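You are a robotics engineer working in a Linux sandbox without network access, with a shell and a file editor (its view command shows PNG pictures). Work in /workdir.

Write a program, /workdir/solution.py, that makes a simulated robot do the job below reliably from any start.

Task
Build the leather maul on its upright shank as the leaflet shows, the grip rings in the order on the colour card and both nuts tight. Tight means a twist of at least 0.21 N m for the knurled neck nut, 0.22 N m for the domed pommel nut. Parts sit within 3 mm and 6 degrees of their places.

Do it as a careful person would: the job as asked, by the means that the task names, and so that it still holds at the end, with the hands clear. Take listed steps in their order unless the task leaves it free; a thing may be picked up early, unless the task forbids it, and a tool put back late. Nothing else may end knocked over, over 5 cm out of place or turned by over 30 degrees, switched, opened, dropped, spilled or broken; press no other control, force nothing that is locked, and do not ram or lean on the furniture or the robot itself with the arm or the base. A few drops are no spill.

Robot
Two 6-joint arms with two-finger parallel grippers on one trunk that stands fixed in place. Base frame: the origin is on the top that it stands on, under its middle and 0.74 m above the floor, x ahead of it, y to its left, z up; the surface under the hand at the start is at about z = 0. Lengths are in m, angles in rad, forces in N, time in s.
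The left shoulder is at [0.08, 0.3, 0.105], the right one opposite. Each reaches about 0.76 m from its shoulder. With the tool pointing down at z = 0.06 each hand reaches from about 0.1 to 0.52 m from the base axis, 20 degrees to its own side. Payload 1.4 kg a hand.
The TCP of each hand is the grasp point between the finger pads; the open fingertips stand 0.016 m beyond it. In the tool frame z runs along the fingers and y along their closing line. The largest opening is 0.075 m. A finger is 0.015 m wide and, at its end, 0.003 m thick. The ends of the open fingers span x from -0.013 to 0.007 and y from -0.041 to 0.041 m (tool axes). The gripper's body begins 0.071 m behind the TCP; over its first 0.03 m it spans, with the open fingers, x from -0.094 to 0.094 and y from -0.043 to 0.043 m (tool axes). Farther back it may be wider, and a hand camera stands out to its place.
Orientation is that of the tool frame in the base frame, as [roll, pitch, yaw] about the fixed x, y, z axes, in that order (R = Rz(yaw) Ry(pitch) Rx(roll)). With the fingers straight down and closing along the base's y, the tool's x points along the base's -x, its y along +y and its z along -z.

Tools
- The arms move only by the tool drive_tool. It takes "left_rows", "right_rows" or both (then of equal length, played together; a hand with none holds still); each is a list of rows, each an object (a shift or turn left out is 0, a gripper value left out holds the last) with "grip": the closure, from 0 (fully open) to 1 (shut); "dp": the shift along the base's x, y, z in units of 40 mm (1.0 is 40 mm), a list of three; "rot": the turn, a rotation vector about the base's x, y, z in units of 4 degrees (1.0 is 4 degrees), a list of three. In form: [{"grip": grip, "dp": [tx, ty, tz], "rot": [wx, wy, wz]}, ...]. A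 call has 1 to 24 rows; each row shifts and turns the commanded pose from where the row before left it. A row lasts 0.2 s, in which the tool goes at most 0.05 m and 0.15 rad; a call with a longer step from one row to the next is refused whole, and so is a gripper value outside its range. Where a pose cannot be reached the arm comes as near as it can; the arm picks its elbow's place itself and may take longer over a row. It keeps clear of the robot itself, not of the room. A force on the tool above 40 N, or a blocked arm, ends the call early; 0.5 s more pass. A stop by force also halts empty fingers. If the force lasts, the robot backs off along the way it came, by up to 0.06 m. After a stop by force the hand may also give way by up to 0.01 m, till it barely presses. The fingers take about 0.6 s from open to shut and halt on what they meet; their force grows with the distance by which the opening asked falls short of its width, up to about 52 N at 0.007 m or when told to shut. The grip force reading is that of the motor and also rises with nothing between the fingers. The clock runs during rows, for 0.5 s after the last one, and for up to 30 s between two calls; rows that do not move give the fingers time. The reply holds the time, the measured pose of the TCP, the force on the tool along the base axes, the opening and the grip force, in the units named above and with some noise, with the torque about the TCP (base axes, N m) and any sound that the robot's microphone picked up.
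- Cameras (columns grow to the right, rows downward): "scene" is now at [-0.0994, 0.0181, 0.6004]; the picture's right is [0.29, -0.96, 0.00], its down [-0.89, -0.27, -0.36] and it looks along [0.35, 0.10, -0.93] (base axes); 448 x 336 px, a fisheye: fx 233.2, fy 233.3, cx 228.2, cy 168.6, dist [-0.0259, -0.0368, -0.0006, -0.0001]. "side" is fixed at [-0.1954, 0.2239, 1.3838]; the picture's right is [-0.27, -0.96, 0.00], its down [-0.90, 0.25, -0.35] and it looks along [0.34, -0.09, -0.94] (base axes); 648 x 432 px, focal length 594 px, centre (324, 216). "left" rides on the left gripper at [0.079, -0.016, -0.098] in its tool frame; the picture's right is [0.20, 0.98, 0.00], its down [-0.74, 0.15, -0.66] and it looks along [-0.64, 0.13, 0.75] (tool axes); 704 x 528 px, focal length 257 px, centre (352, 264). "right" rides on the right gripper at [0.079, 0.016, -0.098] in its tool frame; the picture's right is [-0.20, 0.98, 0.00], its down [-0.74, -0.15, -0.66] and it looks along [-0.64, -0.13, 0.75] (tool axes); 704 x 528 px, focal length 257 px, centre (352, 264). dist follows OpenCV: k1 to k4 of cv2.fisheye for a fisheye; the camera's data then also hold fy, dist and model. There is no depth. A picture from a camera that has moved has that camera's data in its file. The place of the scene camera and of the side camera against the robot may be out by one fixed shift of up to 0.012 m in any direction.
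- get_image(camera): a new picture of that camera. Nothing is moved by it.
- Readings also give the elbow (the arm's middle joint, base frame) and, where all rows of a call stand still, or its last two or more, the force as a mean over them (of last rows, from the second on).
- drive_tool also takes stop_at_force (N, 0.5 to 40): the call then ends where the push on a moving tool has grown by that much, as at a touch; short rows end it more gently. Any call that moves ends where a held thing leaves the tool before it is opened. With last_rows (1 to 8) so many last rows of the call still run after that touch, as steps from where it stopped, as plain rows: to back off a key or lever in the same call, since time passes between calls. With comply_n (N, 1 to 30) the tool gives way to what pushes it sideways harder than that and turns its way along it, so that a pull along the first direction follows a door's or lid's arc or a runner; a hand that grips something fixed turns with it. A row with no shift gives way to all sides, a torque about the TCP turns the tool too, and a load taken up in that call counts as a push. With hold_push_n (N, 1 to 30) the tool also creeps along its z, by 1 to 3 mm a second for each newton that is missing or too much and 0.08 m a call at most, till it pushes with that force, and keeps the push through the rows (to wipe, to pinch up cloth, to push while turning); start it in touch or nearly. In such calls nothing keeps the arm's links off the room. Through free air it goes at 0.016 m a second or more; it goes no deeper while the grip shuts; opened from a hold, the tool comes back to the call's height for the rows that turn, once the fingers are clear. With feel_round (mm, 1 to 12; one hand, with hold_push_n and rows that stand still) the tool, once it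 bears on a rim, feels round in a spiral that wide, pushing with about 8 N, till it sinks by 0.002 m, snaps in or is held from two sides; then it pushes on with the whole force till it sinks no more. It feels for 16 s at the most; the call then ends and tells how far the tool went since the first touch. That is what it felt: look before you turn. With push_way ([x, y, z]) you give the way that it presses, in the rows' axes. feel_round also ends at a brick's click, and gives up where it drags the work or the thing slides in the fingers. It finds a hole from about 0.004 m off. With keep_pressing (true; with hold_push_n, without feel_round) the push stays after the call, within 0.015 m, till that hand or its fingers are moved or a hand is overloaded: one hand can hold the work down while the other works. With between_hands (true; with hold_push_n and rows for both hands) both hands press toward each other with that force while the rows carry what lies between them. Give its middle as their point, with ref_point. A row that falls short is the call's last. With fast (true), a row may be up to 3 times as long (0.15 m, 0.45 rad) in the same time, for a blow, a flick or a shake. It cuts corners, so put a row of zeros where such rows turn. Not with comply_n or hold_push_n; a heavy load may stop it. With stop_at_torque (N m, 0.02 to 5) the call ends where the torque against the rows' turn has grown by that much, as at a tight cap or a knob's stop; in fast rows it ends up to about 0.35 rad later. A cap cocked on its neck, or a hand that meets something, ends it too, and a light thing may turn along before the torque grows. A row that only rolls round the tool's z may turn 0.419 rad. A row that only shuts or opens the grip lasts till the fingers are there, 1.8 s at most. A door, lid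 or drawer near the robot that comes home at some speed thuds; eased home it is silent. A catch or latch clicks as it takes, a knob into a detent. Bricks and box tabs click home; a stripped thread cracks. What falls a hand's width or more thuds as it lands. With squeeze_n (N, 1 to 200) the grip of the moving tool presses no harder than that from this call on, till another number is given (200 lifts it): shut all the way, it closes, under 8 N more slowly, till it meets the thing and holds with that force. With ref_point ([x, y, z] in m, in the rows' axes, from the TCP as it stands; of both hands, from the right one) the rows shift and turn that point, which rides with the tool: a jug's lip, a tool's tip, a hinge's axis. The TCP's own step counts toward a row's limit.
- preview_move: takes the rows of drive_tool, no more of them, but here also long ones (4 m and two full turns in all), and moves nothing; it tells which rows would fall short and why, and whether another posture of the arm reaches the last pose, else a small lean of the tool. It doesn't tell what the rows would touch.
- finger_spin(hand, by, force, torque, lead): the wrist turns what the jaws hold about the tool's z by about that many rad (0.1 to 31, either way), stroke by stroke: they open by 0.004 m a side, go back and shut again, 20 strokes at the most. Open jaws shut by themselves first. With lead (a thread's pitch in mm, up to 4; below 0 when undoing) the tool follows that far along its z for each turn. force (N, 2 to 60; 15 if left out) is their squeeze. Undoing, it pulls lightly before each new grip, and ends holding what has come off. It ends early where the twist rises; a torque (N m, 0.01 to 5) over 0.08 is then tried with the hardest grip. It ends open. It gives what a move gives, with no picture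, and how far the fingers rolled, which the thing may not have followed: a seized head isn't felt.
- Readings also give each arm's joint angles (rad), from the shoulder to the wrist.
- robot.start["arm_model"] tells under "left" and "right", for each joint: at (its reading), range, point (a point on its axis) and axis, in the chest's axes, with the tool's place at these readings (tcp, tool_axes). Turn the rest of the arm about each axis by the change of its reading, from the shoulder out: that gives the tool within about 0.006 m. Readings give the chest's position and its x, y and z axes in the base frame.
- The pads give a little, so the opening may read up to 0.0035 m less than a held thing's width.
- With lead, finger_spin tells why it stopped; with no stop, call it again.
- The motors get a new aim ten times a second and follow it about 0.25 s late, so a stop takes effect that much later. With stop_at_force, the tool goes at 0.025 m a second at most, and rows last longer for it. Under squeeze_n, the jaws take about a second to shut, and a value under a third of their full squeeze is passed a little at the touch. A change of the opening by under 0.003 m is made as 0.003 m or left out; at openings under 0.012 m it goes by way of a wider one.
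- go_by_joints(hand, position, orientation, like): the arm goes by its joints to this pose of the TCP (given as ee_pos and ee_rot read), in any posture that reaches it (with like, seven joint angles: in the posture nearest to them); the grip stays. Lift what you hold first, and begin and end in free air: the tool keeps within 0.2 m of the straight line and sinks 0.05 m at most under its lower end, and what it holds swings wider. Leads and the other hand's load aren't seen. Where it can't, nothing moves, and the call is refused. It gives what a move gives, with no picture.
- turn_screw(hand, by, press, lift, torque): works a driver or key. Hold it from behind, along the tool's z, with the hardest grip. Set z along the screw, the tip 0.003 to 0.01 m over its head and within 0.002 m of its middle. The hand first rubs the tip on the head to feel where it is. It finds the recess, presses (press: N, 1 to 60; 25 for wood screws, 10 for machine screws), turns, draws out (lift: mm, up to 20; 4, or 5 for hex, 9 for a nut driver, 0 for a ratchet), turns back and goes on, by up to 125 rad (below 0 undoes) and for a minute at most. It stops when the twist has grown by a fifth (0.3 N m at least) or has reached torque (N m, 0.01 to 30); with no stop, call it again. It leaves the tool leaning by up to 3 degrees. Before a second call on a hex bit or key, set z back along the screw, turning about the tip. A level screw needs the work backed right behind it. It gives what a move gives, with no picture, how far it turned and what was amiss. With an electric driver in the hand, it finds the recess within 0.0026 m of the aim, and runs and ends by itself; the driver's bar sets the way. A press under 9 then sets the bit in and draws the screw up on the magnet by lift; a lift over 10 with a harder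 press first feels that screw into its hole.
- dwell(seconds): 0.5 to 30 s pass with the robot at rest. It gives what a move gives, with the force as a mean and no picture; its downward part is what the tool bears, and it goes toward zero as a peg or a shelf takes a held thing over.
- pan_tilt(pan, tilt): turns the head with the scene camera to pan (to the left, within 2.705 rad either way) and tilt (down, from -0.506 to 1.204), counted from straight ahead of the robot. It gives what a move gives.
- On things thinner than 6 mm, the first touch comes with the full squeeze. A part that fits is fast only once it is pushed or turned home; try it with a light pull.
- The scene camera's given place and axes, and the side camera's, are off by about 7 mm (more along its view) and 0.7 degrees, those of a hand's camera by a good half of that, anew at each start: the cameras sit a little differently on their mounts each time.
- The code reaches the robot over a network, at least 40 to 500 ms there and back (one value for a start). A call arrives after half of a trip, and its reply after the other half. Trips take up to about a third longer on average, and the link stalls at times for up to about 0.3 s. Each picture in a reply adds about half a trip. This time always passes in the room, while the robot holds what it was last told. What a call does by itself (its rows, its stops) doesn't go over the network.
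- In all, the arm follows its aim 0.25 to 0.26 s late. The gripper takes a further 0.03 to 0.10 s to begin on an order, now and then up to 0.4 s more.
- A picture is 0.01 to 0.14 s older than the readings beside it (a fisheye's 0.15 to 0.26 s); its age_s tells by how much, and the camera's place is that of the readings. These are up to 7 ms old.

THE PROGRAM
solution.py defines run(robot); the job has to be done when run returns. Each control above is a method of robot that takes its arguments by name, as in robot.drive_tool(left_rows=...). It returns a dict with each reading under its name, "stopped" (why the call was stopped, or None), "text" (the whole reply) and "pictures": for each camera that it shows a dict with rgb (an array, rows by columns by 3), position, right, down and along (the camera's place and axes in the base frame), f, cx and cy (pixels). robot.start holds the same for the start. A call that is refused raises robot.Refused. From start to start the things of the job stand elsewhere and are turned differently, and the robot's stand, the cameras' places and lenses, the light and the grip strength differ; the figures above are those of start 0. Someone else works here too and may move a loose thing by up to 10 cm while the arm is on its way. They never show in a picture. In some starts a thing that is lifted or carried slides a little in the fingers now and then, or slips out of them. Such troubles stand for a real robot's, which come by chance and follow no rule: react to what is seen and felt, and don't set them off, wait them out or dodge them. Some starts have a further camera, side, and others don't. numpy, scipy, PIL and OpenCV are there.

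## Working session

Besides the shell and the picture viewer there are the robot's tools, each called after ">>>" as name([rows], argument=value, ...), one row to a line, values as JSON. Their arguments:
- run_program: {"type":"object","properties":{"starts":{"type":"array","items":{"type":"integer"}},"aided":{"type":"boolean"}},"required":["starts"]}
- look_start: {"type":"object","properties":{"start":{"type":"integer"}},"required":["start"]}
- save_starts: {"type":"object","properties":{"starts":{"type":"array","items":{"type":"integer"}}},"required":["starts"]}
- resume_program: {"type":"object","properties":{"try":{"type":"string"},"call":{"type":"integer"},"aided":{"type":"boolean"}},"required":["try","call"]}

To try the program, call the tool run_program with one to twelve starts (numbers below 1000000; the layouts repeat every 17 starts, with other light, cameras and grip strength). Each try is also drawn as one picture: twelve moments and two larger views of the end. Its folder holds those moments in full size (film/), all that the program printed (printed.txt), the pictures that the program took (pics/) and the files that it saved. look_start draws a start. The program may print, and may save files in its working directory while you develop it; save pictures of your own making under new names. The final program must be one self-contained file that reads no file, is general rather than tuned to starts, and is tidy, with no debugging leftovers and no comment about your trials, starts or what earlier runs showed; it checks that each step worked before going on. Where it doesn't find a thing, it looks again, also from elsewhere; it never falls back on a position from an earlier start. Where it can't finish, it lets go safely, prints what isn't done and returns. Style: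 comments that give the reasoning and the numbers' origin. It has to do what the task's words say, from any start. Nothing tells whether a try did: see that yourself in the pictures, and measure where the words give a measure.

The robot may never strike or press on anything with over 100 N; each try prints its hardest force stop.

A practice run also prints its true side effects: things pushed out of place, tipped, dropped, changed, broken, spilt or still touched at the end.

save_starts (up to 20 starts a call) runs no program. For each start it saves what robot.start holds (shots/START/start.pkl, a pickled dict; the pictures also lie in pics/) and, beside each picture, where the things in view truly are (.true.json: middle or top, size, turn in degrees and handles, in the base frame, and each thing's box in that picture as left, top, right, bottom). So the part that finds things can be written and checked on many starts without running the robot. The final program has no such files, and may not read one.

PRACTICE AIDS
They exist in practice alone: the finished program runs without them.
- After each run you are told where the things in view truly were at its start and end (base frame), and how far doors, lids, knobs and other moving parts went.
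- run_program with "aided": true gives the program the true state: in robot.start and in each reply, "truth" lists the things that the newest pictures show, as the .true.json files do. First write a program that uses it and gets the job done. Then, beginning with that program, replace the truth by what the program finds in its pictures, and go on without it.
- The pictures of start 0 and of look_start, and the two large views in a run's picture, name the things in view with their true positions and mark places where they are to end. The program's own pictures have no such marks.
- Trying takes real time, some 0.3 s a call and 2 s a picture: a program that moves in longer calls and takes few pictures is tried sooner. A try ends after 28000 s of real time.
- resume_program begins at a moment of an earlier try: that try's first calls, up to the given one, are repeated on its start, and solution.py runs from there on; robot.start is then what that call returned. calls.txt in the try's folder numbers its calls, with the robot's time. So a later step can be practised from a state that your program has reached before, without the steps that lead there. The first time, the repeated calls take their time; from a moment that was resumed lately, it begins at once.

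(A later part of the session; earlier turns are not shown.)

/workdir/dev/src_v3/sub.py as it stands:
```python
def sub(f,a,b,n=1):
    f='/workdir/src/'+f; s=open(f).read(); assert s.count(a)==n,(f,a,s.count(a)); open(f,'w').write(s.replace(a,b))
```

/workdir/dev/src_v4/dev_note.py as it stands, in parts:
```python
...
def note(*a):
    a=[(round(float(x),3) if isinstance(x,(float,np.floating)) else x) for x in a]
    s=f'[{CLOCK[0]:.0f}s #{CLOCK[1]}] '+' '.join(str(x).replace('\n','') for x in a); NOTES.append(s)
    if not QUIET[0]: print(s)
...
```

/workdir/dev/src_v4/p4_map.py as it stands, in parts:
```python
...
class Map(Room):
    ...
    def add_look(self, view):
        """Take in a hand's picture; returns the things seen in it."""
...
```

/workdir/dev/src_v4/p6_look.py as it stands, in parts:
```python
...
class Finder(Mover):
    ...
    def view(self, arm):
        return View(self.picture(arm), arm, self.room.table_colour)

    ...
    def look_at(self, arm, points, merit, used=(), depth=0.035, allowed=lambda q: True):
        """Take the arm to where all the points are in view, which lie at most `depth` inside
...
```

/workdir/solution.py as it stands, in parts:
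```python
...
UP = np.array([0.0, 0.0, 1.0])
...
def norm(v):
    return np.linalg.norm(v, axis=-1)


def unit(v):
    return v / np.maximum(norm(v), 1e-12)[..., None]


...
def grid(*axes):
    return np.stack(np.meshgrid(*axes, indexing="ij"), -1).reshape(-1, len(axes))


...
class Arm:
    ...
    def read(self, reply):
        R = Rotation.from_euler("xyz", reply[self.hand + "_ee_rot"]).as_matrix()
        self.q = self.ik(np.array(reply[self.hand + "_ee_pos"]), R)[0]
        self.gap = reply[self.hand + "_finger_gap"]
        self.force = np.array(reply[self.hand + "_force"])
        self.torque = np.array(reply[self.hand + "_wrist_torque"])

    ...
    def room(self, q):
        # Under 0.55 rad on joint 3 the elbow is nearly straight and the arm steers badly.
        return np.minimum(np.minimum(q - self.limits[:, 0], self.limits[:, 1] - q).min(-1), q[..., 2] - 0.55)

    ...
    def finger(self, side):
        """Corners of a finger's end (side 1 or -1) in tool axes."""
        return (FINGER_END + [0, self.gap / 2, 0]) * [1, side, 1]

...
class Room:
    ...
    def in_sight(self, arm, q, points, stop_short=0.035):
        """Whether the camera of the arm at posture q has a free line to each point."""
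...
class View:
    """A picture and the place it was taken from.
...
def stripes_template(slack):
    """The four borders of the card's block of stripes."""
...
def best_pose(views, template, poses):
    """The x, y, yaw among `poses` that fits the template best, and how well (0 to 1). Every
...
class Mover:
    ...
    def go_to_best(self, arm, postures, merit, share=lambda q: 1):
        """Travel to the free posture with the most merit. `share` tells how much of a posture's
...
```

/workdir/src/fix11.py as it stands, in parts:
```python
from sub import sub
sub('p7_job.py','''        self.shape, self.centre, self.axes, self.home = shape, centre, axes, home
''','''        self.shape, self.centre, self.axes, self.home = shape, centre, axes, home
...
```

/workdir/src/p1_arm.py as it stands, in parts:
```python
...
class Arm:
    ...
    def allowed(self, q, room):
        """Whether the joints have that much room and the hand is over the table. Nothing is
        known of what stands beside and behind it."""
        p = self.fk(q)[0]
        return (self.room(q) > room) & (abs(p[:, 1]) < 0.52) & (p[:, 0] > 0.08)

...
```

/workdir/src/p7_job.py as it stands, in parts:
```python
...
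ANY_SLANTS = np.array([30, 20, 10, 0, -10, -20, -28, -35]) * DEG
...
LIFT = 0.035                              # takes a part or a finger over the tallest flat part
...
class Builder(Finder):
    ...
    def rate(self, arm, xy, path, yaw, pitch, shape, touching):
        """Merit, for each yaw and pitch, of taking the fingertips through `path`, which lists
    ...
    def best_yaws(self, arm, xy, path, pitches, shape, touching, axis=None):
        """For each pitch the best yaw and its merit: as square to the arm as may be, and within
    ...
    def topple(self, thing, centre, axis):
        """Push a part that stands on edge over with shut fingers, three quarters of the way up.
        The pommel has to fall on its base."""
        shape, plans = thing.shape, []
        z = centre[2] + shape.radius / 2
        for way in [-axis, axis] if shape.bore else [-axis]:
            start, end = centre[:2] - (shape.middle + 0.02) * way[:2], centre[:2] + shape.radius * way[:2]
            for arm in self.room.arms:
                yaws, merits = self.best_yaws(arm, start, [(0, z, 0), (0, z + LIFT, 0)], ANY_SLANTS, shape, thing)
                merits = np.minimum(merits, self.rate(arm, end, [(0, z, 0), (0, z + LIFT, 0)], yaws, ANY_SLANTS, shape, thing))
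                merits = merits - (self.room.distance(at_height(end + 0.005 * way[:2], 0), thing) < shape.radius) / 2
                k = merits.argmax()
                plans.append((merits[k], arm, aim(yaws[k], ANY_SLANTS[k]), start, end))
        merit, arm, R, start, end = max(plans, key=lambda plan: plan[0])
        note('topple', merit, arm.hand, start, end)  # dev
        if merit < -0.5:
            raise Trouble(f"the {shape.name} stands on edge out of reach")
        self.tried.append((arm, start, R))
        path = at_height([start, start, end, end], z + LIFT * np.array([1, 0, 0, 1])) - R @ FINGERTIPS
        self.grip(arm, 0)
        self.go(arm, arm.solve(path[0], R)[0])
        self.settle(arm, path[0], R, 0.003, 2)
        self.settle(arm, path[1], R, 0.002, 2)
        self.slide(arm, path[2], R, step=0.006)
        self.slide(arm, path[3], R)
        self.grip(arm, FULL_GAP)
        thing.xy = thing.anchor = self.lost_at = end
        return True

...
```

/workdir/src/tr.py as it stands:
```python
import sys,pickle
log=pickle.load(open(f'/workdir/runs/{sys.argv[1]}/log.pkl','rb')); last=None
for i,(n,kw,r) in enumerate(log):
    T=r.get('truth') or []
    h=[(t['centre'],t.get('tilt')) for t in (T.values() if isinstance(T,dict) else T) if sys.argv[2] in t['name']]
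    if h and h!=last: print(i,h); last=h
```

```bash
cd /workdir/src; awk -F'#' '{split($2,a,"]"); if (a[1]>=125 && a[1]<=200) print}' ../runs/045_start181/notes.txt | grep -v "clarity" | cut -c1-130 | head -50; python3 tr.py 045_start181 "neck nut" | cut -c1-140 | head -20
```

```text
[264s #126] let down 81.963 83.454 [ 0.5  0.3 -0.4]
[265s #127] let go 0
[267s #128] checkpoint on
[267s #129]    rise 0.0 0.658 this view 0.0 0.658
[267s #129] checkpoint 2
[267s #129] assigned [6. 4. 6. 2. 4. 1. 2. 4. 6. 7. 4. 4.]
[267s #129] plan 2 neck nut [ 0.15 -0.26] -0.593 left
[267s #129] relay [ 0.15 -0.26] [ 0.18 -0.24] [-24.35 -20.    19.6  -20.  ]
[282s #136] take neck nut right -24 -20 off [0.41 0.05 0.91] map [ 0.13 -0.03]
[286s #138] gap 32.2
[286s #138] carry [8, 1, 1] 0.023
[297s #145] checkpoint 2
[310s #150] assign [25.  4.  6.  2.  4.  1.  3.  3.  6.  7.  4.  4.]
[314s #152] scan right 9 of 12
[314s #152] assigned [6. 4. 5. 2. 4. 1. 2. 3. 6. 6. 4. 4.]
[314s #152] plan 2 neck nut [ 0.18 -0.24] 0.663 left
[333s #159] TROUBLE the neck nut is no longer where it was
[333s #159] checkpoint 2
[345s #163] assigned [3. 6. 5. 2. 4. 1. 5. 3. 6. 6. 4. 4.]
[345s #163] plan 2 neck nut [ 0.14 -0.33] -1.383 right
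[345s #163] relay [ 0.14 -0.33] [ 0.16 -0.22] [-32.41 -35.   -24.31 -35.  ]
[354s #168] TROUBLE the neck nut is no longer where it was
[354s #168] checkpoint 2
[361s #171] assigned [3. 6. 6. 2. 4. 1. 5. 2. 6. 6. 4. 4.]
[364s #173] scan right 6 of 12
[368s #175] scan right 7 of 12
[371s #177] scan right 6 of 12
[375s #179] scan right 3 of 12
[379s #181] scan right 2 of 12
[379s #181] fallen 5 0.089 [ 0.14 -0.31  0.02] [-0.5   0.87  0.  ]
[379s #181] plan 2 neck nut [ 0.14 -0.32] -1.118 left
[379s #181] relay [ 0.14 -0.32] [ 0.16 -0.22] [-25.79 -35.   -24.31 -35.  ]
[393s #188] take neck nut right -26 -35 off [-0.62  1.21  2.22] map [-0.07 -0.12]
[397s #190] gap 31.8
[397s #190] carry [4, 1, 1] 0.019
[407s #197] checkpoint 2
0 [([0.158, -0.26, 0.007], 0)]
137 [([0.157, -0.262, 0.007], 0)]
138 [([0.158, -0.261, 0.039], 0)]
139 [([0.191, -0.239, 0.053], 1)]
140 [([0.191, -0.24, 0.052], 1)]
141 [([0.191, -0.241, 0.043], 0)]
142 [([0.19, -0.241, 0.02], 0)]
143 [([0.191, -0.24, 0.007], 0)]
156 [([0.154, -0.318, 0.007], 0)]
189 [([0.154, -0.315, 0.007], 1)]
190 [([0.16, -0.317, 0.035], 2)]
191 [([0.17, -0.223, 0.048], 2)]
192 [([0.169, -0.222, 0.051], 1)]
193 [([0.169, -0.222, 0.045], 2)]
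194 [([0.17, -0.22, 0.018], 2)]
195 [([0.169, -0.221, 0.007], 1)]
196 [([0.169, -0.221, 0.007], 0)]
215 [([0.167, -0.219, 0.007], 0)]
216 [([0.167, -0.213, 0.028], 3)]
217 [([0.227, -0.012, 0.046], 2)]
```

```bash
cd /workdir/src; cat p0_head.txt; sed -n 1,60p p1_arm.py; cat p6_look.py; cat build.py
```

```text
"""Builds the leather maul on its upright shank.

1. The head's camera finds shank, card and leaflet. Each hand then photographs the parts from
   several sides, which gives their places and, with them, how each arm truly stands.
2. The rings' order is read from the colour card; the parts are told apart by size and colour.
3. Each part is taken at a slant, lined up over the shank's tip by both hand cameras, let down
   the rod and seen to sit on its seat. The nuts are run down and tightened by swinging the hand
   round the shank.
4. After a fault the hands are cleared, the part is looked for afresh, and the step is repeated.

Lengths are in m and angles in rad, in the base frame, unless something else is said.
"""

import cv2
import numpy as np
from scipy.ndimage import maximum_filter
from scipy.optimize import linear_sum_assignment
from scipy.spatial.distance import cdist
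from scipy.spatial.transform import Rotation

UP = np.array([0.0, 0.0, 1.0])
DEG = np.pi / 180
from dev_note import note, checkpoint, dump, dump_seat, true_state, true_nut  # dev


class Trouble(Exception):
    """A step that did not work; the text says which."""


# ---------------------------------------------------------------------------- geometry

def norm(v):
    return np.linalg.norm(v, axis=-1)


def unit(v):
    return v / np.maximum(norm(v), 1e-12)[..., None]


def rot(vector):
    return Rotation.from_rotvec(vector).as_matrix()


def rotvec(R):
    return Rotation.from_matrix(R).as_rotvec()


def turn(axis, angle):
    """Rotations about x, y or z (0, 1, 2) for an array of angles."""
    i, j = (axis + 1) % 3, (axis + 2) % 3
    R = np.zeros(np.shape(angle) + (3, 3))
    R[..., axis, axis] = 1
    R[..., i, i] = R[..., j, j] = np.cos(angle)
    R[..., j, i] = np.sin(angle)
    R[..., i, j] = -R[..., j, i]
    return R


def aim(yaw, pitch):
    """Tool axes with the closing line level and the fingers `pitch` up from straight down,
    leaning toward the compass direction `yaw`."""
    return turn(2, yaw) @ turn(1, np.pi - pitch)


def at_height(xy, z):
    xy = np.asarray(xy)[..., :2]
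    return np.concatenate([xy, np.zeros(xy.shape[:-1] + (1,)) + np.asarray(z)[..., None]], -1)


def grid(*axes):
    return np.stack(np.meshgrid(*axes, indexing="ij"), -1).reshape(-1, len(axes))


from p5_move import *  # build


# ---------------------------------------------------------------------------- finding things

# Places on the table that one of the arms can reach, 4 cm apart.
CELLS = at_height(grid(np.arange(0, 0.62, 0.04), np.arange(-0.64, 0.65, 0.04)), 0.005)
SEATED = 0.004        # a part on its seat shows within 2 mm of it, and the next one 8 mm or more off


class Finder(Mover):
    """Moves the cameras about and keeps the map up to date."""

    def picture(self, arm):
        return self.robot.get_image(camera=arm.hand)["pictures"][arm.hand]

    def view(self, arm):
        return View(self.picture(arm), arm, self.room.table_colour)

    def overview(self, pan=0.0, tilt=1.0):
        self.robot.pan_tilt(pan=pan, tilt=tilt)
        # The fisheye's picture is up to 0.26 s old, so the head has to rest first.
        self.robot.dwell(seconds=0.5)
        return View(self.robot.get_image(camera="scene")["pictures"]["scene"], None, self.room.table_colour)

    def raise_hands(self):
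        """Nothing is known of the table yet, so the hands go straight up and then back."""
        for arm in self.room.arms:
            self.grip(arm, FULL_GAP)
            self.slide(arm, at_height(arm.tool()[0], 0.27), aim(0.0, 38 * DEG), step=0.03)
            self.slide(arm, *arm.tool(self.rests(arm)[0]), step=0.03)

    def find_fixtures(self):
        """The shank's plate, the card and the leaflet, roughly, from the head's camera."""
        far = np.arange(0.25, 0.76, 0.012), np.arange(-0.7, 0.71, 0.012), np.arange(-60, 61, 4) * DEG
        near = np.arange(0.12, 0.55, 0.008), np.arange(-0.5, 0.51, 0.008), np.arange(-90, 90, 15) * DEG
        wanted = [(Box, PLATE, plate_template(PLATE, 0.008), grid(*near)),
                  (Sign, CARD_SIZE, sign_template(CARD_SIZE, 0.012), grid(*far)),
                  (Sign, LEAFLET_SIZE, sign_template(LEAFLET_SIZE, 0.012), grid(*far))]
        best, views = [(0, None)] * 3, []
        for pan, tilt in ((0, 1.0), (0.5, 0.9), (-0.5, 0.9), (0, 0.7)):
            views.append(self.overview(pan, tilt))
            self.room.table_colour = views[0].table_colour
            for k, (kind, size, template, poses) in enumerate(wanted):
                pose, score = best_pose(views[-1:], template, poses)
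                if score > best[k][0]:
                    best[k] = score, kind(pose[:2], pose[2], size)
            note('fixtures', [(round(s, 2), b.xy, round(b.yaw / DEG)) for s, b in best])  # dev
            if min(score for score, _ in best) > 0.6:
                break
        for name, (score, _) in zip(("shank", "colour card", "leaflet"), best):
            if score < 0.45:
                raise Trouble(f"the {name} was not found")
        self.room.plate, self.room.card, self.room.leaflet = (box for _, box in best)
        self.room.add_overview(views[0])

    def scan(self, arm, points, weights, used):
        """Look from where the most of these weighted points show well, and unlike the `used`
        postures. Returns the picture and how well each point showed, or None."""
        def quality(q):
            framed, rays = arm.frames(q, points)
            steep = -unit(rays)[..., 2]
            # Within 0.3 m a ring is over 27 px wide; at 0.5 m, or under 25 degrees, its bore is lost.
            return framed * np.clip((0.5 - norm(rays)) / 0.2, 0, 1) * np.clip((steep - 0.42) / 0.2, 0, 1)

        def share(q):
            worth = quality(q) * weights
            counted = worth > 0.02 * worth.max()
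            return worth[counted] @ self.room.in_sight(arm, q, points[counted]) / worth.sum()

        postures = arm.poses[:2000]
        merit = quality(postures) @ weights
        for q in used:
            merit[norm(postures - q) < 0.5] = 0
        if not self.go_to_best(arm, postures, merit, share):
            return None
        used.append(arm.q)
        picture = self.picture(arm)
        seen = self.room.add_look(View(picture, arm, self.room.table_colour))
        note('scan', arm.hand, len(seen), 'of', len(self.room.things))  # dev
        return picture, quality(arm.q) * self.room.in_sight(arm, arm.q, points)

    def survey(self):
        """Calibrate each arm on seven pictures of the parts, then refine the fixtures' places."""
        room, views = self.room, []
        boxes = room.plate, room.card, room.leaflet
        edges = [sign.face(np.array([-0.4, 0, 0.4]) * sign.size[1], 0.005) for sign in boxes[1:]]
        marks = np.vstack([[at_height(t.xy, 0.005) for t in (*room.things, room.plate)], *edges])
        points = np.vstack([marks, CELLS])
        for arm in room.arms:
            weights = np.r_[np.ones(len(marks)), 0.04 * np.exp(-(norm(CELLS[:, :2] - room.plate.xy) / 0.35) ** 2)]
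            used, pictures = [], []
            while len(used) < 7 or room.looks[arm] < 5 and len(used) < 12:
                picture, shown = self.scan(arm, points, weights, used) or (None, None)
                if picture is None:
                    break
                pictures.append(picture)
                weights *= 1 - 0.5 * shown
            if room.looks[arm] < 3:
                raise Trouble(f"the {arm.hand} hand sees too few parts to be calibrated")
            # In the median of the pictures only the fingers stay sharp.
            room.add_fingers(View(dict(pictures[0], rgb=np.median([p["rgb"] for p in pictures], 0)), arm, room.table_colour))
            views += [(picture, arm) for picture in pictures]
            self.park(arm)
        views = [View(picture, arm, room.table_colour) for picture, arm in views]
        for box, template in zip(boxes, (plate_template, sign_template, sign_template)):
            pose = np.r_[box.xy, box.yaw]
            for slack, span in ((0.006, 0.036), (0.003, 0.006), (0.0015, 0.002)):
                around = grid(*[np.linspace(-span, span, 13)] * 2, np.linspace(-1, 1, 7) * min(span / box.size[1] * 2, 0.2))
                pose, score = best_pose(views, template(box.size, slack), pose + around)
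            note('refined', score, (pose[:2] - box.xy) * 1e3, (pose[2] - box.yaw) / DEG, pose[:2] * 1e3)  # dev
            box.xy, box.yaw = pose[:2], pose[2]
        room.doubt = 0.0
        note('fingers', [len(f) for f in room.fingers.values()])  # dev

    def look_at(self, arm, points, merit, used=(), depth=0.035, allowed=lambda q: True):
        """Take the arm to where all the points are in view, which lie at most `depth` inside
        what is looked at, and away from the `used` postures. `merit` rates lines of sight."""
        framed, rays = arm.frames(arm.poses, points)
        merit = framed.all(1) * merit(rays.mean(1)) * (1 - 0.05 * norm(arm.poses - arm.q))
        for q in used:
            merit[norm(arm.poses - q) < 0.6] = 0
        return self.go_to_best(arm, arm.poses, merit, lambda q: self.room.in_sight(arm, q, points, depth).all() and allowed(q))

    def inspect(self, arm, thing):
        """Whether the part shows at its place from a good viewpoint."""
        middle = at_height(thing.xy, thing.shape.middle)
        points = middle + 0.8 * thing.shape.bulk * np.vstack([UP, turn(2, np.arange(4) * np.pi / 2)[:, 0]])

        def merit(ray):
            return np.exp(-((norm(ray) - 0.2) / 0.1) ** 2) * np.clip(-unit(ray)[:, 2] - 0.5, 0, 0.3)

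        return self.look_at(arm, points, merit, depth=2 * thing.shape.bulk) and thing in self.room.add_look(self.view(arm))

    def read_card(self):
        room = self.room
        corners = room.card.face(np.array([-0.04, 0.06, -0.04, 0.06]), np.array([0.02, 0.02, 0.13, 0.13]))
        facing = unit(np.cross(corners[2] - corners[0], corners[1] - corners[0]))
        for arm in sorted(room.arms, key=lambda arm: norm(arm.foot[:2] - room.card.xy)):
            used = []
            while len(used) < 3 and self.look_at(arm, corners, lambda ray: unit(ray) @ facing * 0.2 / np.maximum(norm(ray), 0.2), used):
                used.append(arm.q)
                if room.read_card(self.view(arm)):
                    return
            self.park(arm)
        raise Trouble("the colour card could not be read")

    def find(self, index, near=None):
        """Each part is told from the others with more certainty when all are known. So the table
        is searched while any from `index` on is missing: first `near` where one was lost, then
        wherever the head's camera shows something new. If that ends without it, the result is
        the place of anything unknown that has shown."""
        room = self.room
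        unseen, bares = np.ones(len(CELLS)), []
        used = {arm: [] for arm in room.arms}
        for look in range(24):
            if not room.missing(index):
                note('assigned', room.costs.round(0))  # dev
                return None
            note('assign', room.costs.round(0))  # dev
            if look % 8 == (0 if near is None else 2):
                for arm in room.arms:
                    self.park(arm)
                for pan in (0, 0.6, -0.6)[:1 + 2 * (look > 2)]:
                    room.add_overview(self.overview(pan, 1.1))
            hints = [t for t in room.things if not t.sightings]
            weights = np.exp(-(norm(CELLS[:, :2] - room.plate.xy) / 0.4) ** 2)
            if near is not None:
                weights += 10 * np.exp(-(norm(CELLS[:, :2] - near) / 0.12) ** 2)
            points = np.vstack([CELLS, *(at_height(t.xy, 0.005) for t in hints)])
            weights = np.r_[weights * unseen, np.full(len(hints), 30)]
            focus = weights @ points / weights.sum()
            # The nearer arm takes two looks out of three.
            arm = sorted(room.arms, key=lambda arm: norm(arm.foot - focus))[look % 3 == 2]
            self.park(room.other(arm))
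            picture, shown = self.scan(arm, points, weights, used[arm]) or (None, np.zeros(len(points)))
            bares += [room.bare(View(picture, arm, room.table_colour))] if picture else []
            unseen *= 1 - 0.85 * shown[:len(CELLS)]
            ruled_out = [t for t, well in zip(hints, shown[len(CELLS):]) if well > 0.5 and not t.sightings]
            room.things = [t for t in room.things if t not in ruled_out]
        room.things = [t for t in room.things if t.sightings]
        return room.stray(bares, room.missing(index)[0]) if bares and room.missing(index) else None

    def surround(self, xy):
        """Up to five views of the table round xy, from different sides."""
        weights, views = np.exp(-(norm(CELLS[:, :2] - xy) / 0.08) ** 2), []
        for arm in sorted(self.room.arms, key=lambda arm: -norm(arm.foot[:2] - xy)):
            self.park(self.room.other(arm))
            used = []
            for _ in range(5 - len(views) if arm.foot[1] * xy[1] > 0 else 2 * (abs(xy[1]) < 0.15)):
                seen = self.scan(arm, CELLS, weights, used)
                views += [View(seen[0], arm, self.room.table_colour)] if seen else []
        return views

    def rise(self, index, arm):
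        """How far over its seat a part shows on the shank; None if the stack ends below it. It is
        enough if `arm`, which has just left the part, sees it seated; else more views are added."""
        room, shape = self.room, ORDER[index]
        centre = at_height(room.plate.xy, SEATS[index] + shape.middle)
        rises = np.arange(-0.016, np.clip(TIP - SEATS[index], 0.03, 0.09), 0.0005)
        points = centre + np.array([[0, 0, -0.01], [0, 0, 0.03]])

        def merit(ray):
            slope = np.arcsin(-unit(ray)[:, 2])
            return np.exp(-((norm(ray) - 0.17) / 0.1) ** 2 - ((slope - 0.3) / 0.4) ** 2)

        scores, used, rise = [], {each: [] for each in room.arms}, -1
        for k, viewer in enumerate([arm] + 2 * sorted(room.arms, key=lambda each: norm(each.foot - centre))):
            if viewer and (k == 0 or self.look_at(viewer, points, merit, used[viewer], 0.05)):
                used[viewer].append(viewer.q)
                view = self.view(viewer)
                scores.append(view.stack_ends(shape, centre, rises))
                score = np.mean(scores, 0)
                # The plain head shows with a score of 0.3 to 0.6, the other parts with 0.5 to 0.9,
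                # and the background of the bare rod with up to 0.4 in a single view.
                rise = rises[score.argmax()] if score.max() > (0.23 if arm and shape is HEAD else 0.33) else -1
                note('   rise', rise * 1e3, score.max(), 'this view', rises[scores[-1].argmax()] * 1e3, scores[-1].max())  # dev
                dump_seat(view, room, index, rise)  # dev
                if abs(rise) < SEATED and (arm or len(scores) > 2):
                    break
        return rise if rise > -SEATED else None
"""python3 build.py [dev]: concatenate the sections into solution.py"""
import sys,glob,os
os.chdir('/workdir/src'); dev=len(sys.argv)>1
out=open('p0_head.txt').read() if os.path.exists('p0_head.txt') else ''
for f in sorted(glob.glob('p[1-9]_*.py')):
    L=[l for l in open(f).read().split('\n') if not l.endswith('# build') and (dev or not l.endswith('# dev'))]
    out+='\n'.join(L).rstrip('\n')+'\n'
if dev:
    out=out.replace('from dev_note import','import sys; sys.path.insert(0,"/workdir/src")\nfrom dev_note import',1)+'\nimport dev_note\nrun=dev_note.logged(run,globals())\n'
    out=out.replace('print(f"Trying again','note("TROUBLE",trouble); print(f"Trying again').replace('print(f"Stopped','note("STOPPED",trouble); print(f"Stopped')
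else:
    while '\n\n\n\n' in out: out=out.replace('\n\n\n\n','\n\n\n')
open('/workdir/solution.py','w').write(out); compile(out,'s','exec'); print(len(out.split('\n')),'lines')
```

```bash
cd /workdir/src; python3 build.py; cat > unused.py <<'E'
import ast,re,collections
s=open('/workdir/solution.py').read(); t=ast.parse(s)
words=collections.Counter(re.findall(r'[A-Za-z_]\w*',re.sub(r'#.*','',s)))
for n in ast.walk(t):
    if isinstance(n,(ast.FunctionDef,ast.ClassDef)) and words[n.name]<2: print('unused def',n.name)
    if isinstance(n,ast.FunctionDef):
        st={x.id for x in ast.walk(n) if isinstance(x,ast.Name) and isinstance(x.ctx,ast.Store)}|{a.arg for a in n.args.args}
        ld={x.id for x in ast.walk(n) if isinstance(x,ast.Name) and isinstance(x.ctx,ast.Load)}
        if st-ld-{'_','self'}: print('unused local',n.name,st-ld-{'_','self'})
for n in t.body:
    if isinstance(n,ast.Assign):
        for x in ast.walk(n.targets[0]):
            if isinstance(x,ast.Name) and words[x.id]<2: print('unused const',x.id)
    if isinstance(n,(ast.Import,ast.ImportFrom)):
        for a in n.names:
            if words[a.asname or a.name]<2: print('unused import',a.name)
at=collections.Counter(x.attr for x in ast.walk(t) if isinstance(x,ast.Attribute) and isinstance(x.ctx,ast.Load))
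print('attrs never read',{x.attr for x in ast.walk(t) if isinstance(x,ast.Attribute) and isinstance(x.ctx,ast.Store) and not at[x.attr]})
L=s.split('\n'); print('long',[(i+1,len(l)) for i,l in enumerate(L) if len(l)>125])
E
python3 unused.py; grep -n -i "trial\|start [0-9]\|earlier run\|note(\|dump\|open(" ../solution.py | head
```

```text
2203 lines
unused local scan {'seen'}
unused local survey {'score'}
attrs never read set()
long [(935, 131), (1375, 127), (1393, 136), (1741, 127), (1877, 127), (1881, 128)]
```

```bash
cd /workdir/src; for n in 935 1375 1393 1741 1877 1881; do sed -n "${n}p" ../solution.py; done; cat p4_map.py
```

```text
        pose, score = best_pose([view], stripes_template(0.0015), pose + grid(*[np.linspace(-1, 1, 7)] * 3) * [0.002, 0.002, 0.03])
        return self.go_to_best(arm, arm.poses, merit, lambda q: self.room.in_sight(arm, q, points, depth).all() and allowed(q))
            while len(used) < 3 and self.look_at(arm, corners, lambda ray: unit(ray) @ facing * 0.2 / np.maximum(norm(ray), 0.2), used):
                merits = np.minimum(merits, self.rate(arm, end, [(0, z, 0), (0, z + LIFT, 0)], yaws, ANY_SLANTS, shape, thing))
        near_finger = min((p + arm.finger(side) @ R.T for side in (1, -1)), key=lambda corners: norm(corners.mean(0) - view.p))
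        scores = np.array([view.seek(centre + load.shape.points @ each.T, shifts @ [across, UP], near_finger) for each in axes])
from p3_see import *  # build


# ---------------------------------------------------------------------------- the map

class Sighting:
    """One part in one hand picture. `ray` (camera axes) points at its bore, or where none
    shows at its middle; `level` is that point's share of the part's height."""

    def __init__(self, view, shape, centre, fit):
        top, bore = view.bore(centre + UP * shape.middle)
        if not bore and shape is not HEAD:
            as_pommel, pommel_fit = view.fit(POMMEL, view.p + (centre - view.p) * POMMEL.radius / shape.radius)
            if pommel_fit > fit:
                shape, centre, fit = POMMEL, as_pommel, pommel_fit
        self.arm, self.q, self.shape, self.fit = view.arm, view.q, shape, fit
        self.level = 1 if bore else 0.5
        self.ray = unit(((top if bore else centre) - view.p) @ view.R)
        self.angles = np.array([shape.radius, bore]) / norm(centre - view.p)
        self.colour = view.colour_of(shape, centre)
        self.locate(shape)

    def locate(self, shape):
        """Place, range, radius and bore that follow if such a part stands on the table."""
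        eye, axes = self.arm.camera(self.q)
        ray = axes @ self.ray
        self.range = (eye[2] - shape.height * self.level) / max(-ray[2], 0.1)
        self.xy = (eye + ray * self.range)[:2]
        self.radius, self.bore = self.angles * norm(at_height(self.xy, shape.middle) - eye)


class Thing:
    """A loose part on the table. Its place is expected within `doubt` of `anchor`."""

    def __init__(self, xy, shape, doubt):
        self.xy, self.shape = xy, shape
        self.anchor, self.doubt = xy, doubt
        self.sightings = []
        self.known = False                # whether its colour, too, has told its shape

    def typical(self, feature):
        """Median of a feature over the five nearest sightings."""
        return np.median([feature(s) for s in sorted(self.sightings, key=lambda s: s.range)[:5]], 0)

    def unlike(self, shape):
        """Squared misfit of the measured sizes to a shape. The outline is good to 1.5 mm and
        the bore to 0.6 mm; in a dark part the bore does not always show."""
        bores = [s.bore for s in self.sightings if s.bore]
        holed = len(bores) / len(self.sightings)
        cost = min(((self.typical(lambda s: s.radius) - shape.radius) / 0.0015) ** 2, 4 if shape is NECK_NUT else 25)
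        cost += 20 * abs(self.typical(lambda s: s.shape is HEAD) - (shape is HEAD))
        if not shape.bore:
            return cost + 12 * holed
        return cost + (min(((np.median(bores) - shape.bore) / 0.0006) ** 2, 9) if bores else 0) + 4 * (1 - holed)


# Colours as tones less that of white paper.
BRASS = np.array([0.47, 0.22, -0.69])
STEEL = np.zeros(3)


def unlike_colour(colour, shape, wanted):
    """Squared misfit of a part's colour, in units of the scatter from one view to the next."""
    if wanted is None:
        return 0
    if shape is NECK_NUT:
        # Steel has no colour, and is never as dark as black leather.
        return (norm(chroma(colour)) / 0.07) ** 2 + (min(colour.mean() + 0.4, 0) / 0.3) ** 2
    hue, strength = unit(chroma(wanted)), norm(chroma(wanted))
    seen = colour @ hue
    cost = (norm(chroma(colour) - seen * hue) / (0.035 + 0.02 * strength)) ** 2
    if shape is RING:
        # Leather shows 13 % more colour than its print on the card. Its brightness is taken
        # against the table, whose tone is 0.4 below the paper's.
        cost += ((seen - 1.13 * strength) / (0.05 + 0.1 * strength)) ** 2
        return cost + (((colour - wanted).mean() - 0.4) / 0.35) ** 2
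    glare = np.clip(colour.mean(), 0, 0.8)
    return cost + ((seen - (1 - 0.8 * glare) * strength) / (0.12 + 0.15 * glare)) ** 2


# A fine net over the table, at a height that lies inside any part, flat or on edge.
NET = at_height(grid(0.004 * np.arange(155), 0.004 * np.arange(-160, 160)), 0.007).reshape(155, 320, 3)


class Map(Room):
    """The room as the cameras find it. The parts on the table serve as landmarks, from which
    the true kinematics of both arms are estimated along with the parts' places."""

    def __init__(self, start):
        super().__init__(start)
        self.landmarks = []               # the things, and those that have since left their place
        self.table_colour = None
        self.white = self.colours = None  # the card's paper, and the colour of each part in ORDER
        self.looks = {arm: 0 for arm in self.arms}
        self.fingers = {arm: [] for arm in self.arms}      # corners in tool axes, and rays to them

    def add(self, thing):
        self.things.append(thing)
        self.landmarks.append(thing)

    def outlines(self, view):
        """Shape, centre, fit and score of the round things in a picture that stand on free table."""
        found = []
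        for score, size, start in view.round_things():
            if score < 0.45 or self.box_distance(at_height(start, 0)) < 0.006:
                continue
            if any(norm(start - place) < shape.radius + 0.7 * size.radius for shape, place in found):
                continue
            fits = []
            for shape in [HEAD] if size is HEAD else [RING, WIDE_WASHER]:
                centre, fit = view.fit(shape, start)
                # The fit takes the range from the size; for a true part that agrees with the table's.
                size_error = abs(np.log(norm(centre - view.p) / norm(start - view.p)))
                if fit > 0.35 and size_error < 0.25 and view.shows(view.outline(shape.points + centre)[1], 0).all():
                    fits.append((fit - 2 * size_error, shape, centre, fit))
            if fits:
                _, shape, centre, fit = max(fits, key=lambda item: item[0])
                found.append((shape, start))
                yield shape, centre, fit, score

    def add_overview(self, view):
        """The head's camera is too coarse to tell parts apart, but shows where to look."""
        for shape, centre, fit, _ in self.outlines(view):
            place = view.p + (centre - view.p) * (view.p[2] - shape.middle) / (view.p[2] - centre[2])
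            if fit > 0.5 and self.distance(place[None])[0] > 0.02:
                self.add(Thing(place[:2], shape, 0.04))

    def add_fingers(self, view):
        rays = [(view.arm.finger(side)[0], view.finger_ray(side)) for side in (1, -1)]
        if all(ray is not None for _, ray in rays):
            self.fingers[view.arm] = rays
            self.adjust()

    def bare(self, view):
        """How much each point of the NET shows as table; -1 where the view does not tell."""
        framed, rays = view.arm.frames(view.q, NET.reshape(-1, 3))
        return np.where((framed & (norm(rays) < 0.5)).reshape(NET.shape[:2]), view.value(view.table, NET), -1)

    def stray(self, bares, shape):
        """Where something of this size and not on the map lies, or None: a spot that none of two or
        more views shows as table, with table all round it. Fallen parts score 0.7, blemishes 0.4."""
        bare = np.max(bares, 0).clip(0)
        covered = (1 - bare) * (np.sum(np.array(bares) >= 0, 0) > 1)
        circle = abs(norm(NET[:41, :41] - NET[20, 20]) - shape.bulk - 0.008) < 0.004
        around = cv2.filter2D(bare, -1, circle / circle.sum(), borderType=cv2.BORDER_CONSTANT)
        score = cv2.GaussianBlur(covered, (0, 0), shape.radius / 0.012) * around ** 2 * (self.distance(NET) > 0.008)
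        note('stray', score.max(), NET.reshape(-1, 3)[score.argmax(), :2])  # dev
        return NET.reshape(-1, 3)[score.argmax(), :2] if score.max() > 0.5 else None

    def fallen(self, views, shape, xy, reach):
        """How well a part that lies flat or on edge within reach of xy fits the views (0 to 1), its
        centre and its axis. A thing known at xy may be this part; the others' places are left out."""
        skip = next((t for t in self.things if norm(t.xy - xy) < 0.02), None)
        on_edge = turn(2, np.arange(0, 180 if shape.bore else 360, 15) * DEG) @ turn(1, np.pi / 2)
        for step, count in ((0.004, round(reach / 0.004)), (0.001, 5)):
            spots = at_height(xy + step * grid(*[np.arange(-count, count + 1)] * 2), 0)
            # Over the plate's edge a part leans, and so is raised less.
            raised = np.clip(1 - self.plate.distance(spots) / shape.radius, 0, 1)
            framed = np.array([view.arm.frames(view.q, spots)[0] for view in views])
            # It takes three views to be sure, and the plate's corners look somewhat like parts.
            weights = framed / np.maximum(framed.sum(0), 3) * (1 - 0.2 * raised)
            weights *= cylinder_distance(spots, self.posts(skip)) > 0.5 * shape.radius
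            spots[:, 2], fits = PLATE[2] * raised, []
            for R in (np.eye(3), *on_edge):
                points = shape.points @ R.T
                middle = at_height(xy, -points[:, 2].min())
                shifts = spots - at_height(xy, 0)
                score = (weights * [view.stands_out(middle + points, shifts, 0.7 * step) for view in views]).sum(0)
                fits.append((score.max(), middle + shifts[score.argmax()], R[:, 2]))
            best = max(fits, key=lambda fit: fit[0])
            xy = best[1][:2]
        return best

    def missing(self, first):
        """The shapes from `first` on in ORDER for which no thing is known."""
        return [shape for shape, thing in zip(ORDER[first:], self.assign(first)) if not thing]

    def read_card(self, view):
        """Take the rings' colours from the card; False if its stripes do not all show cleanly."""
        near = np.r_[self.card.xy, self.card.yaw] + grid(*[np.linspace(-1, 1, 21)] * 2, [-0.04, 0, 0.04]) * [0.02, 0.02, 1]
        pose = best_pose([view], stripes_template(0.003), near)[0]
        pose, score = best_pose([view], stripes_template(0.0015), pose + grid(*[np.linspace(-1, 1, 7)] * 3) * [0.002, 0.002, 0.03])
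        card = Sign(pose[:2], pose[2], CARD_SIZE)
        across = STRIPE_MIDDLE + np.linspace(-0.024, 0.024, 13)
        stripes = sample(view.tone, view.project(card.face(across, STRIPES[:, None])))
        paper = np.median(sample(view.tone, view.project(card.face(0.05, STRIPES))), 0)
        colours = np.median(stripes, 1)
        uneven = np.percentile(contrast(stripes, colours[:, None]), 80, axis=1).max()
        note('card', score, uneven, colours - paper)  # dev
        if score < 0.5 or uneven > 0.15:
            return False
        self.white = chroma(paper) - view.table_colour
        self.colours = [None, BRASS, STEEL, *(colours - paper), BRASS, BRASS]
        return True

    def assign(self, first):
        """The thing for each place in ORDER from `first` on; None where none fits."""
        things = [t for t in self.things if t.sightings]
        costs = np.full((len(ORDER) - first, len(things) + len(ORDER)), 25.0)
        for j, thing in enumerate(things):
            colour = thing.typical(lambda s: s.colour) - self.white
            costs[:, j] = [thing.unlike(shape) + unlike_colour(colour, shape, wanted)
                           for shape, wanted in zip(ORDER[first:], self.colours[first:])]
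        chosen = [things[j] if j < len(things) else None for j in linear_sum_assignment(costs)[1]]
        self.costs = costs[linear_sum_assignment(costs)]  # dev
        for shape, thing in zip(ORDER[first:], chosen):
            if thing:
                thing.shape, thing.known = shape, True
        return chosen

    def choices(self, index):
        """The things that may take this place: its own, and those for later rings of its colour."""
        def alike(k):
            return ORDER[k] is ORDER[index] is RING and contrast(self.colours[k], self.colours[index]) < 0.3

        return [thing for k, thing in enumerate(self.assign(index), index) if thing and (k == index or alike(k))]

    def match(self, view, sightings):
        """The thing that each sighting shows, or None. Until an arm is calibrated its camera is
        turned by an unknown few degrees, so the turn that explains the most is taken."""
        things = [None] * len(sightings)
        if not sightings or not self.things:
            return things
        doubt = max(5 * 0.6 ** self.looks[view.arm], 0.4) * DEG
        turns = grid(*[np.linspace(-2, 2, 15)] * 3)
        rays = np.array([s.ray for s in sightings]) @ np.swapaxes(rot(turns * doubt) @ view.R, 1, 2)
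        rises = np.array([[t.shape.height * s.level for t in self.things] for s in sightings])
        toward = at_height(np.array([[t.xy for t in self.things]] * len(sightings)), rises) - view.p
        vague = np.array([0.002 if t.sightings else 0.008 for t in self.things])
        miss = norm(rays[:, :, None] - unit(toward)) / np.hypot(0.35 * doubt, vague / norm(toward))
        best = miss[np.argmax(np.exp(-0.5 * miss.min(2) ** 2).sum(1) - 0.15 * (turns ** 2).sum(1))]
        for i, j in zip(*linear_sum_assignment(np.minimum(best, 2.5))):
            if best[i, j] < 2.5:
                things[i] = self.things[j]
        return things

    def add_look(self, view):
        """Take in a hand's picture; returns the things seen in it."""
        outlines = list(self.outlines(view))
        sightings = [Sighting(view, *outline[:3]) for outline in outlines]
        things = self.match(view, sightings)
        for sighting, thing in zip(sightings, things):
            if thing:
                thing.sightings.append(sighting)
        self.looks[view.arm] += sum(map(bool, things)) >= 3
        self.adjust()
        view.p, view.R = view.arm.camera(view.q)
        seen = []
        for sighting, thing, (*_, score) in zip(sightings, things, outlines):
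            if not thing or sighting not in thing.sightings:
                thing = self.discover(sighting) if score > 0.55 else None
            if thing:
                seen.append(thing)
        return seen

    def discover(self, sighting):
        sighting.locate(sighting.shape)
        thing = Thing(sighting.xy, sighting.shape, 0.1)
        thing.sightings.append(sighting)
        if min(map(thing.unlike, ORDER)) > 6 or not sighting.bore and sighting.fit < 0.55:
            return None
        # Two parts cannot share a place: the one that was here has been moved, or was misplaced.
        self.things = [t for t in self.things if norm(t.xy - thing.xy) > 0.025]
        self.add(thing)
        return thing

    def adjust(self):
        """Least squares over all sightings for the arms' errors and the landmarks' places."""
        count = len(Arm.SPREAD)
        x = np.concatenate([arm.errors for arm in self.arms] + [t.xy for t in self.landmarks])
        prior = np.concatenate([Arm.USUAL] * 2 + [t.anchor for t in self.landmarks])
        stiffness = np.concatenate([Arm.SPREAD] * 2 + [[t.doubt] * 2 for t in self.landmarks]) ** -2.0
        terms = [self._terms(arm, k * count) for k, arm in enumerate(self.arms)]
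        for _ in range(8):
            normal, pull = np.diag(stiffness), stiffness * (prior - x)
            for term in terms:
                miss, slopes, weight = term(x)
                normal += (slopes.T * weight) @ slopes
                pull -= (slopes.T * weight) @ miss
            step = np.linalg.solve(normal, pull)
            x += step
            if abs(step).max() < 1e-5:
                break
        for k, arm in enumerate(self.arms):
            arm.errors = x[k * count:(k + 1) * count]
        for thing, xy in zip(self.landmarks, x[2 * count:].reshape(-1, 2)):
            thing.xy = xy
            for sighting in thing.sightings:
                sighting.locate(thing.shape)
            # A sighting that stays far off shows another part, or this one after a move.
            thing.sightings = [s for s in thing.sightings if norm(s.xy - xy) < 0.003 + 0.015 * s.range]
            if thing.sightings and not thing.known:
                thing.shape = min(ORDER, key=lambda shape: thing.unlike(shape) - (shape is RING))

    def _terms(self, arm, first):
        """A function that gives this arm's residuals, their slopes and their weights."""
        count = len(Arm.SPREAD)
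        pairs = [(i, s) for i, t in enumerate(self.landmarks) for s in t.sightings if s.arm is arm]
        index = np.array([i for i, _ in pairs], int)
        q = np.array([s.q for _, s in pairs]).reshape(-1, 6)
        heights = np.array([self.landmarks[i].shape.height * s.level for i, s in pairs])
        rays = np.array([s.ray for _, s in pairs] + [ray for _, ray in self.fingers[arm]]).reshape(-1, 3)
        corners = np.array([corner for corner, _ in self.fingers[arm]]).reshape(-1, 3)
        # A bore is found to 0.4 px, which is 0.0015 rad; an outline or a finger to twice that.
        noise = np.array([0.0015 / s.level for _, s in pairs] + [0.003] * len(corners))

        def misses(errors, xy):
            eye, axes = arm.camera(q, errors)
            to_parts = np.einsum("nj,njk->nk", at_height(xy, heights) - eye, axes)
            to_fingers = (corners - arm.eye - errors[14:17]) @ rot(errors[17:20]) @ arm.eye_axes
            return (unit(np.vstack([to_parts, to_fingers])) - rays) / noise[:, None]

        def term(x):
            errors, xy = x[first:first + count], x[2 * count:].reshape(-1, 2)[index]
            miss = misses(errors, xy)
            slopes = np.zeros(miss.shape + x.shape)
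            for i, step in enumerate(1e-6 * np.eye(count)):
                slopes[..., first + i] = (misses(errors + step, xy) - miss) / 1e-6
            for i, step in enumerate(1e-6 * np.eye(2)):
                slopes[np.arange(len(q)), :, 2 * count + 2 * index + i] = (misses(errors, xy + step) - miss)[:len(q)] / 1e-6
            # Sightings far outside the rest count less.
            weight = 1 / (1 + (norm(miss) / max(2, 2 * np.median([0, *norm(miss)]))) ** 2)
            weight[len(q):] = 1
            return miss.ravel(), slopes.reshape(-1, len(x)), np.repeat(weight, 3)

        return term
```

```bash
cd /workdir/src; python3 - <<'E'
from sub import sub
sub('p4_map.py','''        pose, score = best_pose([view], stripes_template(0.0015), pose + grid(*[np.linspace(-1, 1, 7)] * 3) * [0.002, 0.002, 0.03])
''','''        nearer = pose + grid(*[np.linspace(-1, 1, 7)] * 3) * [0.002, 0.002, 0.03]
        pose, score = best_pose([view], stripes_template(0.0015), nearer)
''')
sub('p6_look.py','''        return self.go_to_best(arm, arm.poses, merit, lambda q: self.room.in_sight(arm, q, points, depth).all() and allowed(q))
''','''        return self.go_to_best(arm, arm.poses, merit,
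                               lambda q: self.room.in_sight(arm, q, points, depth).all() and allowed(q))
''')
sub('p6_look.py','''        for arm in sorted(room.arms, key=lambda arm: norm(arm.foot[:2] - room.card.xy)):
            used = []
            while len(used) < 3 and self.look_at(arm, corners, lambda ray: unit(ray) @ facing * 0.2 / np.maximum(norm(ray), 0.2), used):
''','''
        def merit(ray):
            return unit(ray) @ facing * 0.2 / np.maximum(norm(ray), 0.2)

        for arm in sorted(room.arms, key=lambda arm: norm(arm.foot[:2] - room.card.xy)):
            used = []
            while len(used) < 3 and self.look_at(arm, corners, merit, used):
''')
sub('p7_job.py','''                yaws, merits = self.best_yaws(arm, start, [(0, z, 0), (0, z + LIFT, 0)], ANY_SLANTS, shape, thing)
                merits = np.minimum(merits, self.rate(arm, end, [(0, z, 0), (0, z + LIFT, 0)], yaws, ANY_SLANTS, shape, thing))
''','''                yaws, merits = self.best_yaws(arm, start, levels, ANY_SLANTS, shape, thing)
                merits = np.minimum(merits, self.rate(arm, end, levels, yaws, ANY_SLANTS, shape, thing))
''')
sub('p7_job.py','''        z = centre[2] + shape.radius / 2
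''','''        z = centre[2] + shape.radius / 2
        levels = [(0, z, 0), (0, z + LIFT, 0)]
''')
sub('p7_job.py','''        near_finger = min((p + arm.finger(side) @ R.T for side in (1, -1)), key=lambda corners: norm(corners.mean(0) - view.p))
''','''        finger = min((p + arm.finger(side) @ R.T for side in (1, -1)), key=lambda corners: norm(corners.mean(0) - view.p))
''')
sub('p7_job.py','shifts @ [across, UP], near_finger)','shifts @ [across, UP], finger)')
sub('p6_look.py','''        seen = self.room.add_look(View(picture, arm, self.room.table_colour))
        note('scan', arm.hand, len(seen), 'of', len(self.room.things))  # dev
''','''        self.room.add_look(View(picture, arm, self.room.table_colour))
        note('scan', arm.hand, len(self.room.things))  # dev
''')
sub('p6_look.py','''                pose, score = best_pose(views, template(box.size, slack), pose + around)
            note('refined', score, ''','''                pose = best_pose(views, template(box.size, slack), pose + around)[0]
            note('refined', ''')
E
python3 build.py; python3 unused.py; mkdir -p ../dev/src_v5; cp p0_head.txt p?_*.py ../dev/src_v5/; cp ../solution.py ../dev/final_v5.py
```

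```text
2210 lines
attrs never read set()
long []
```

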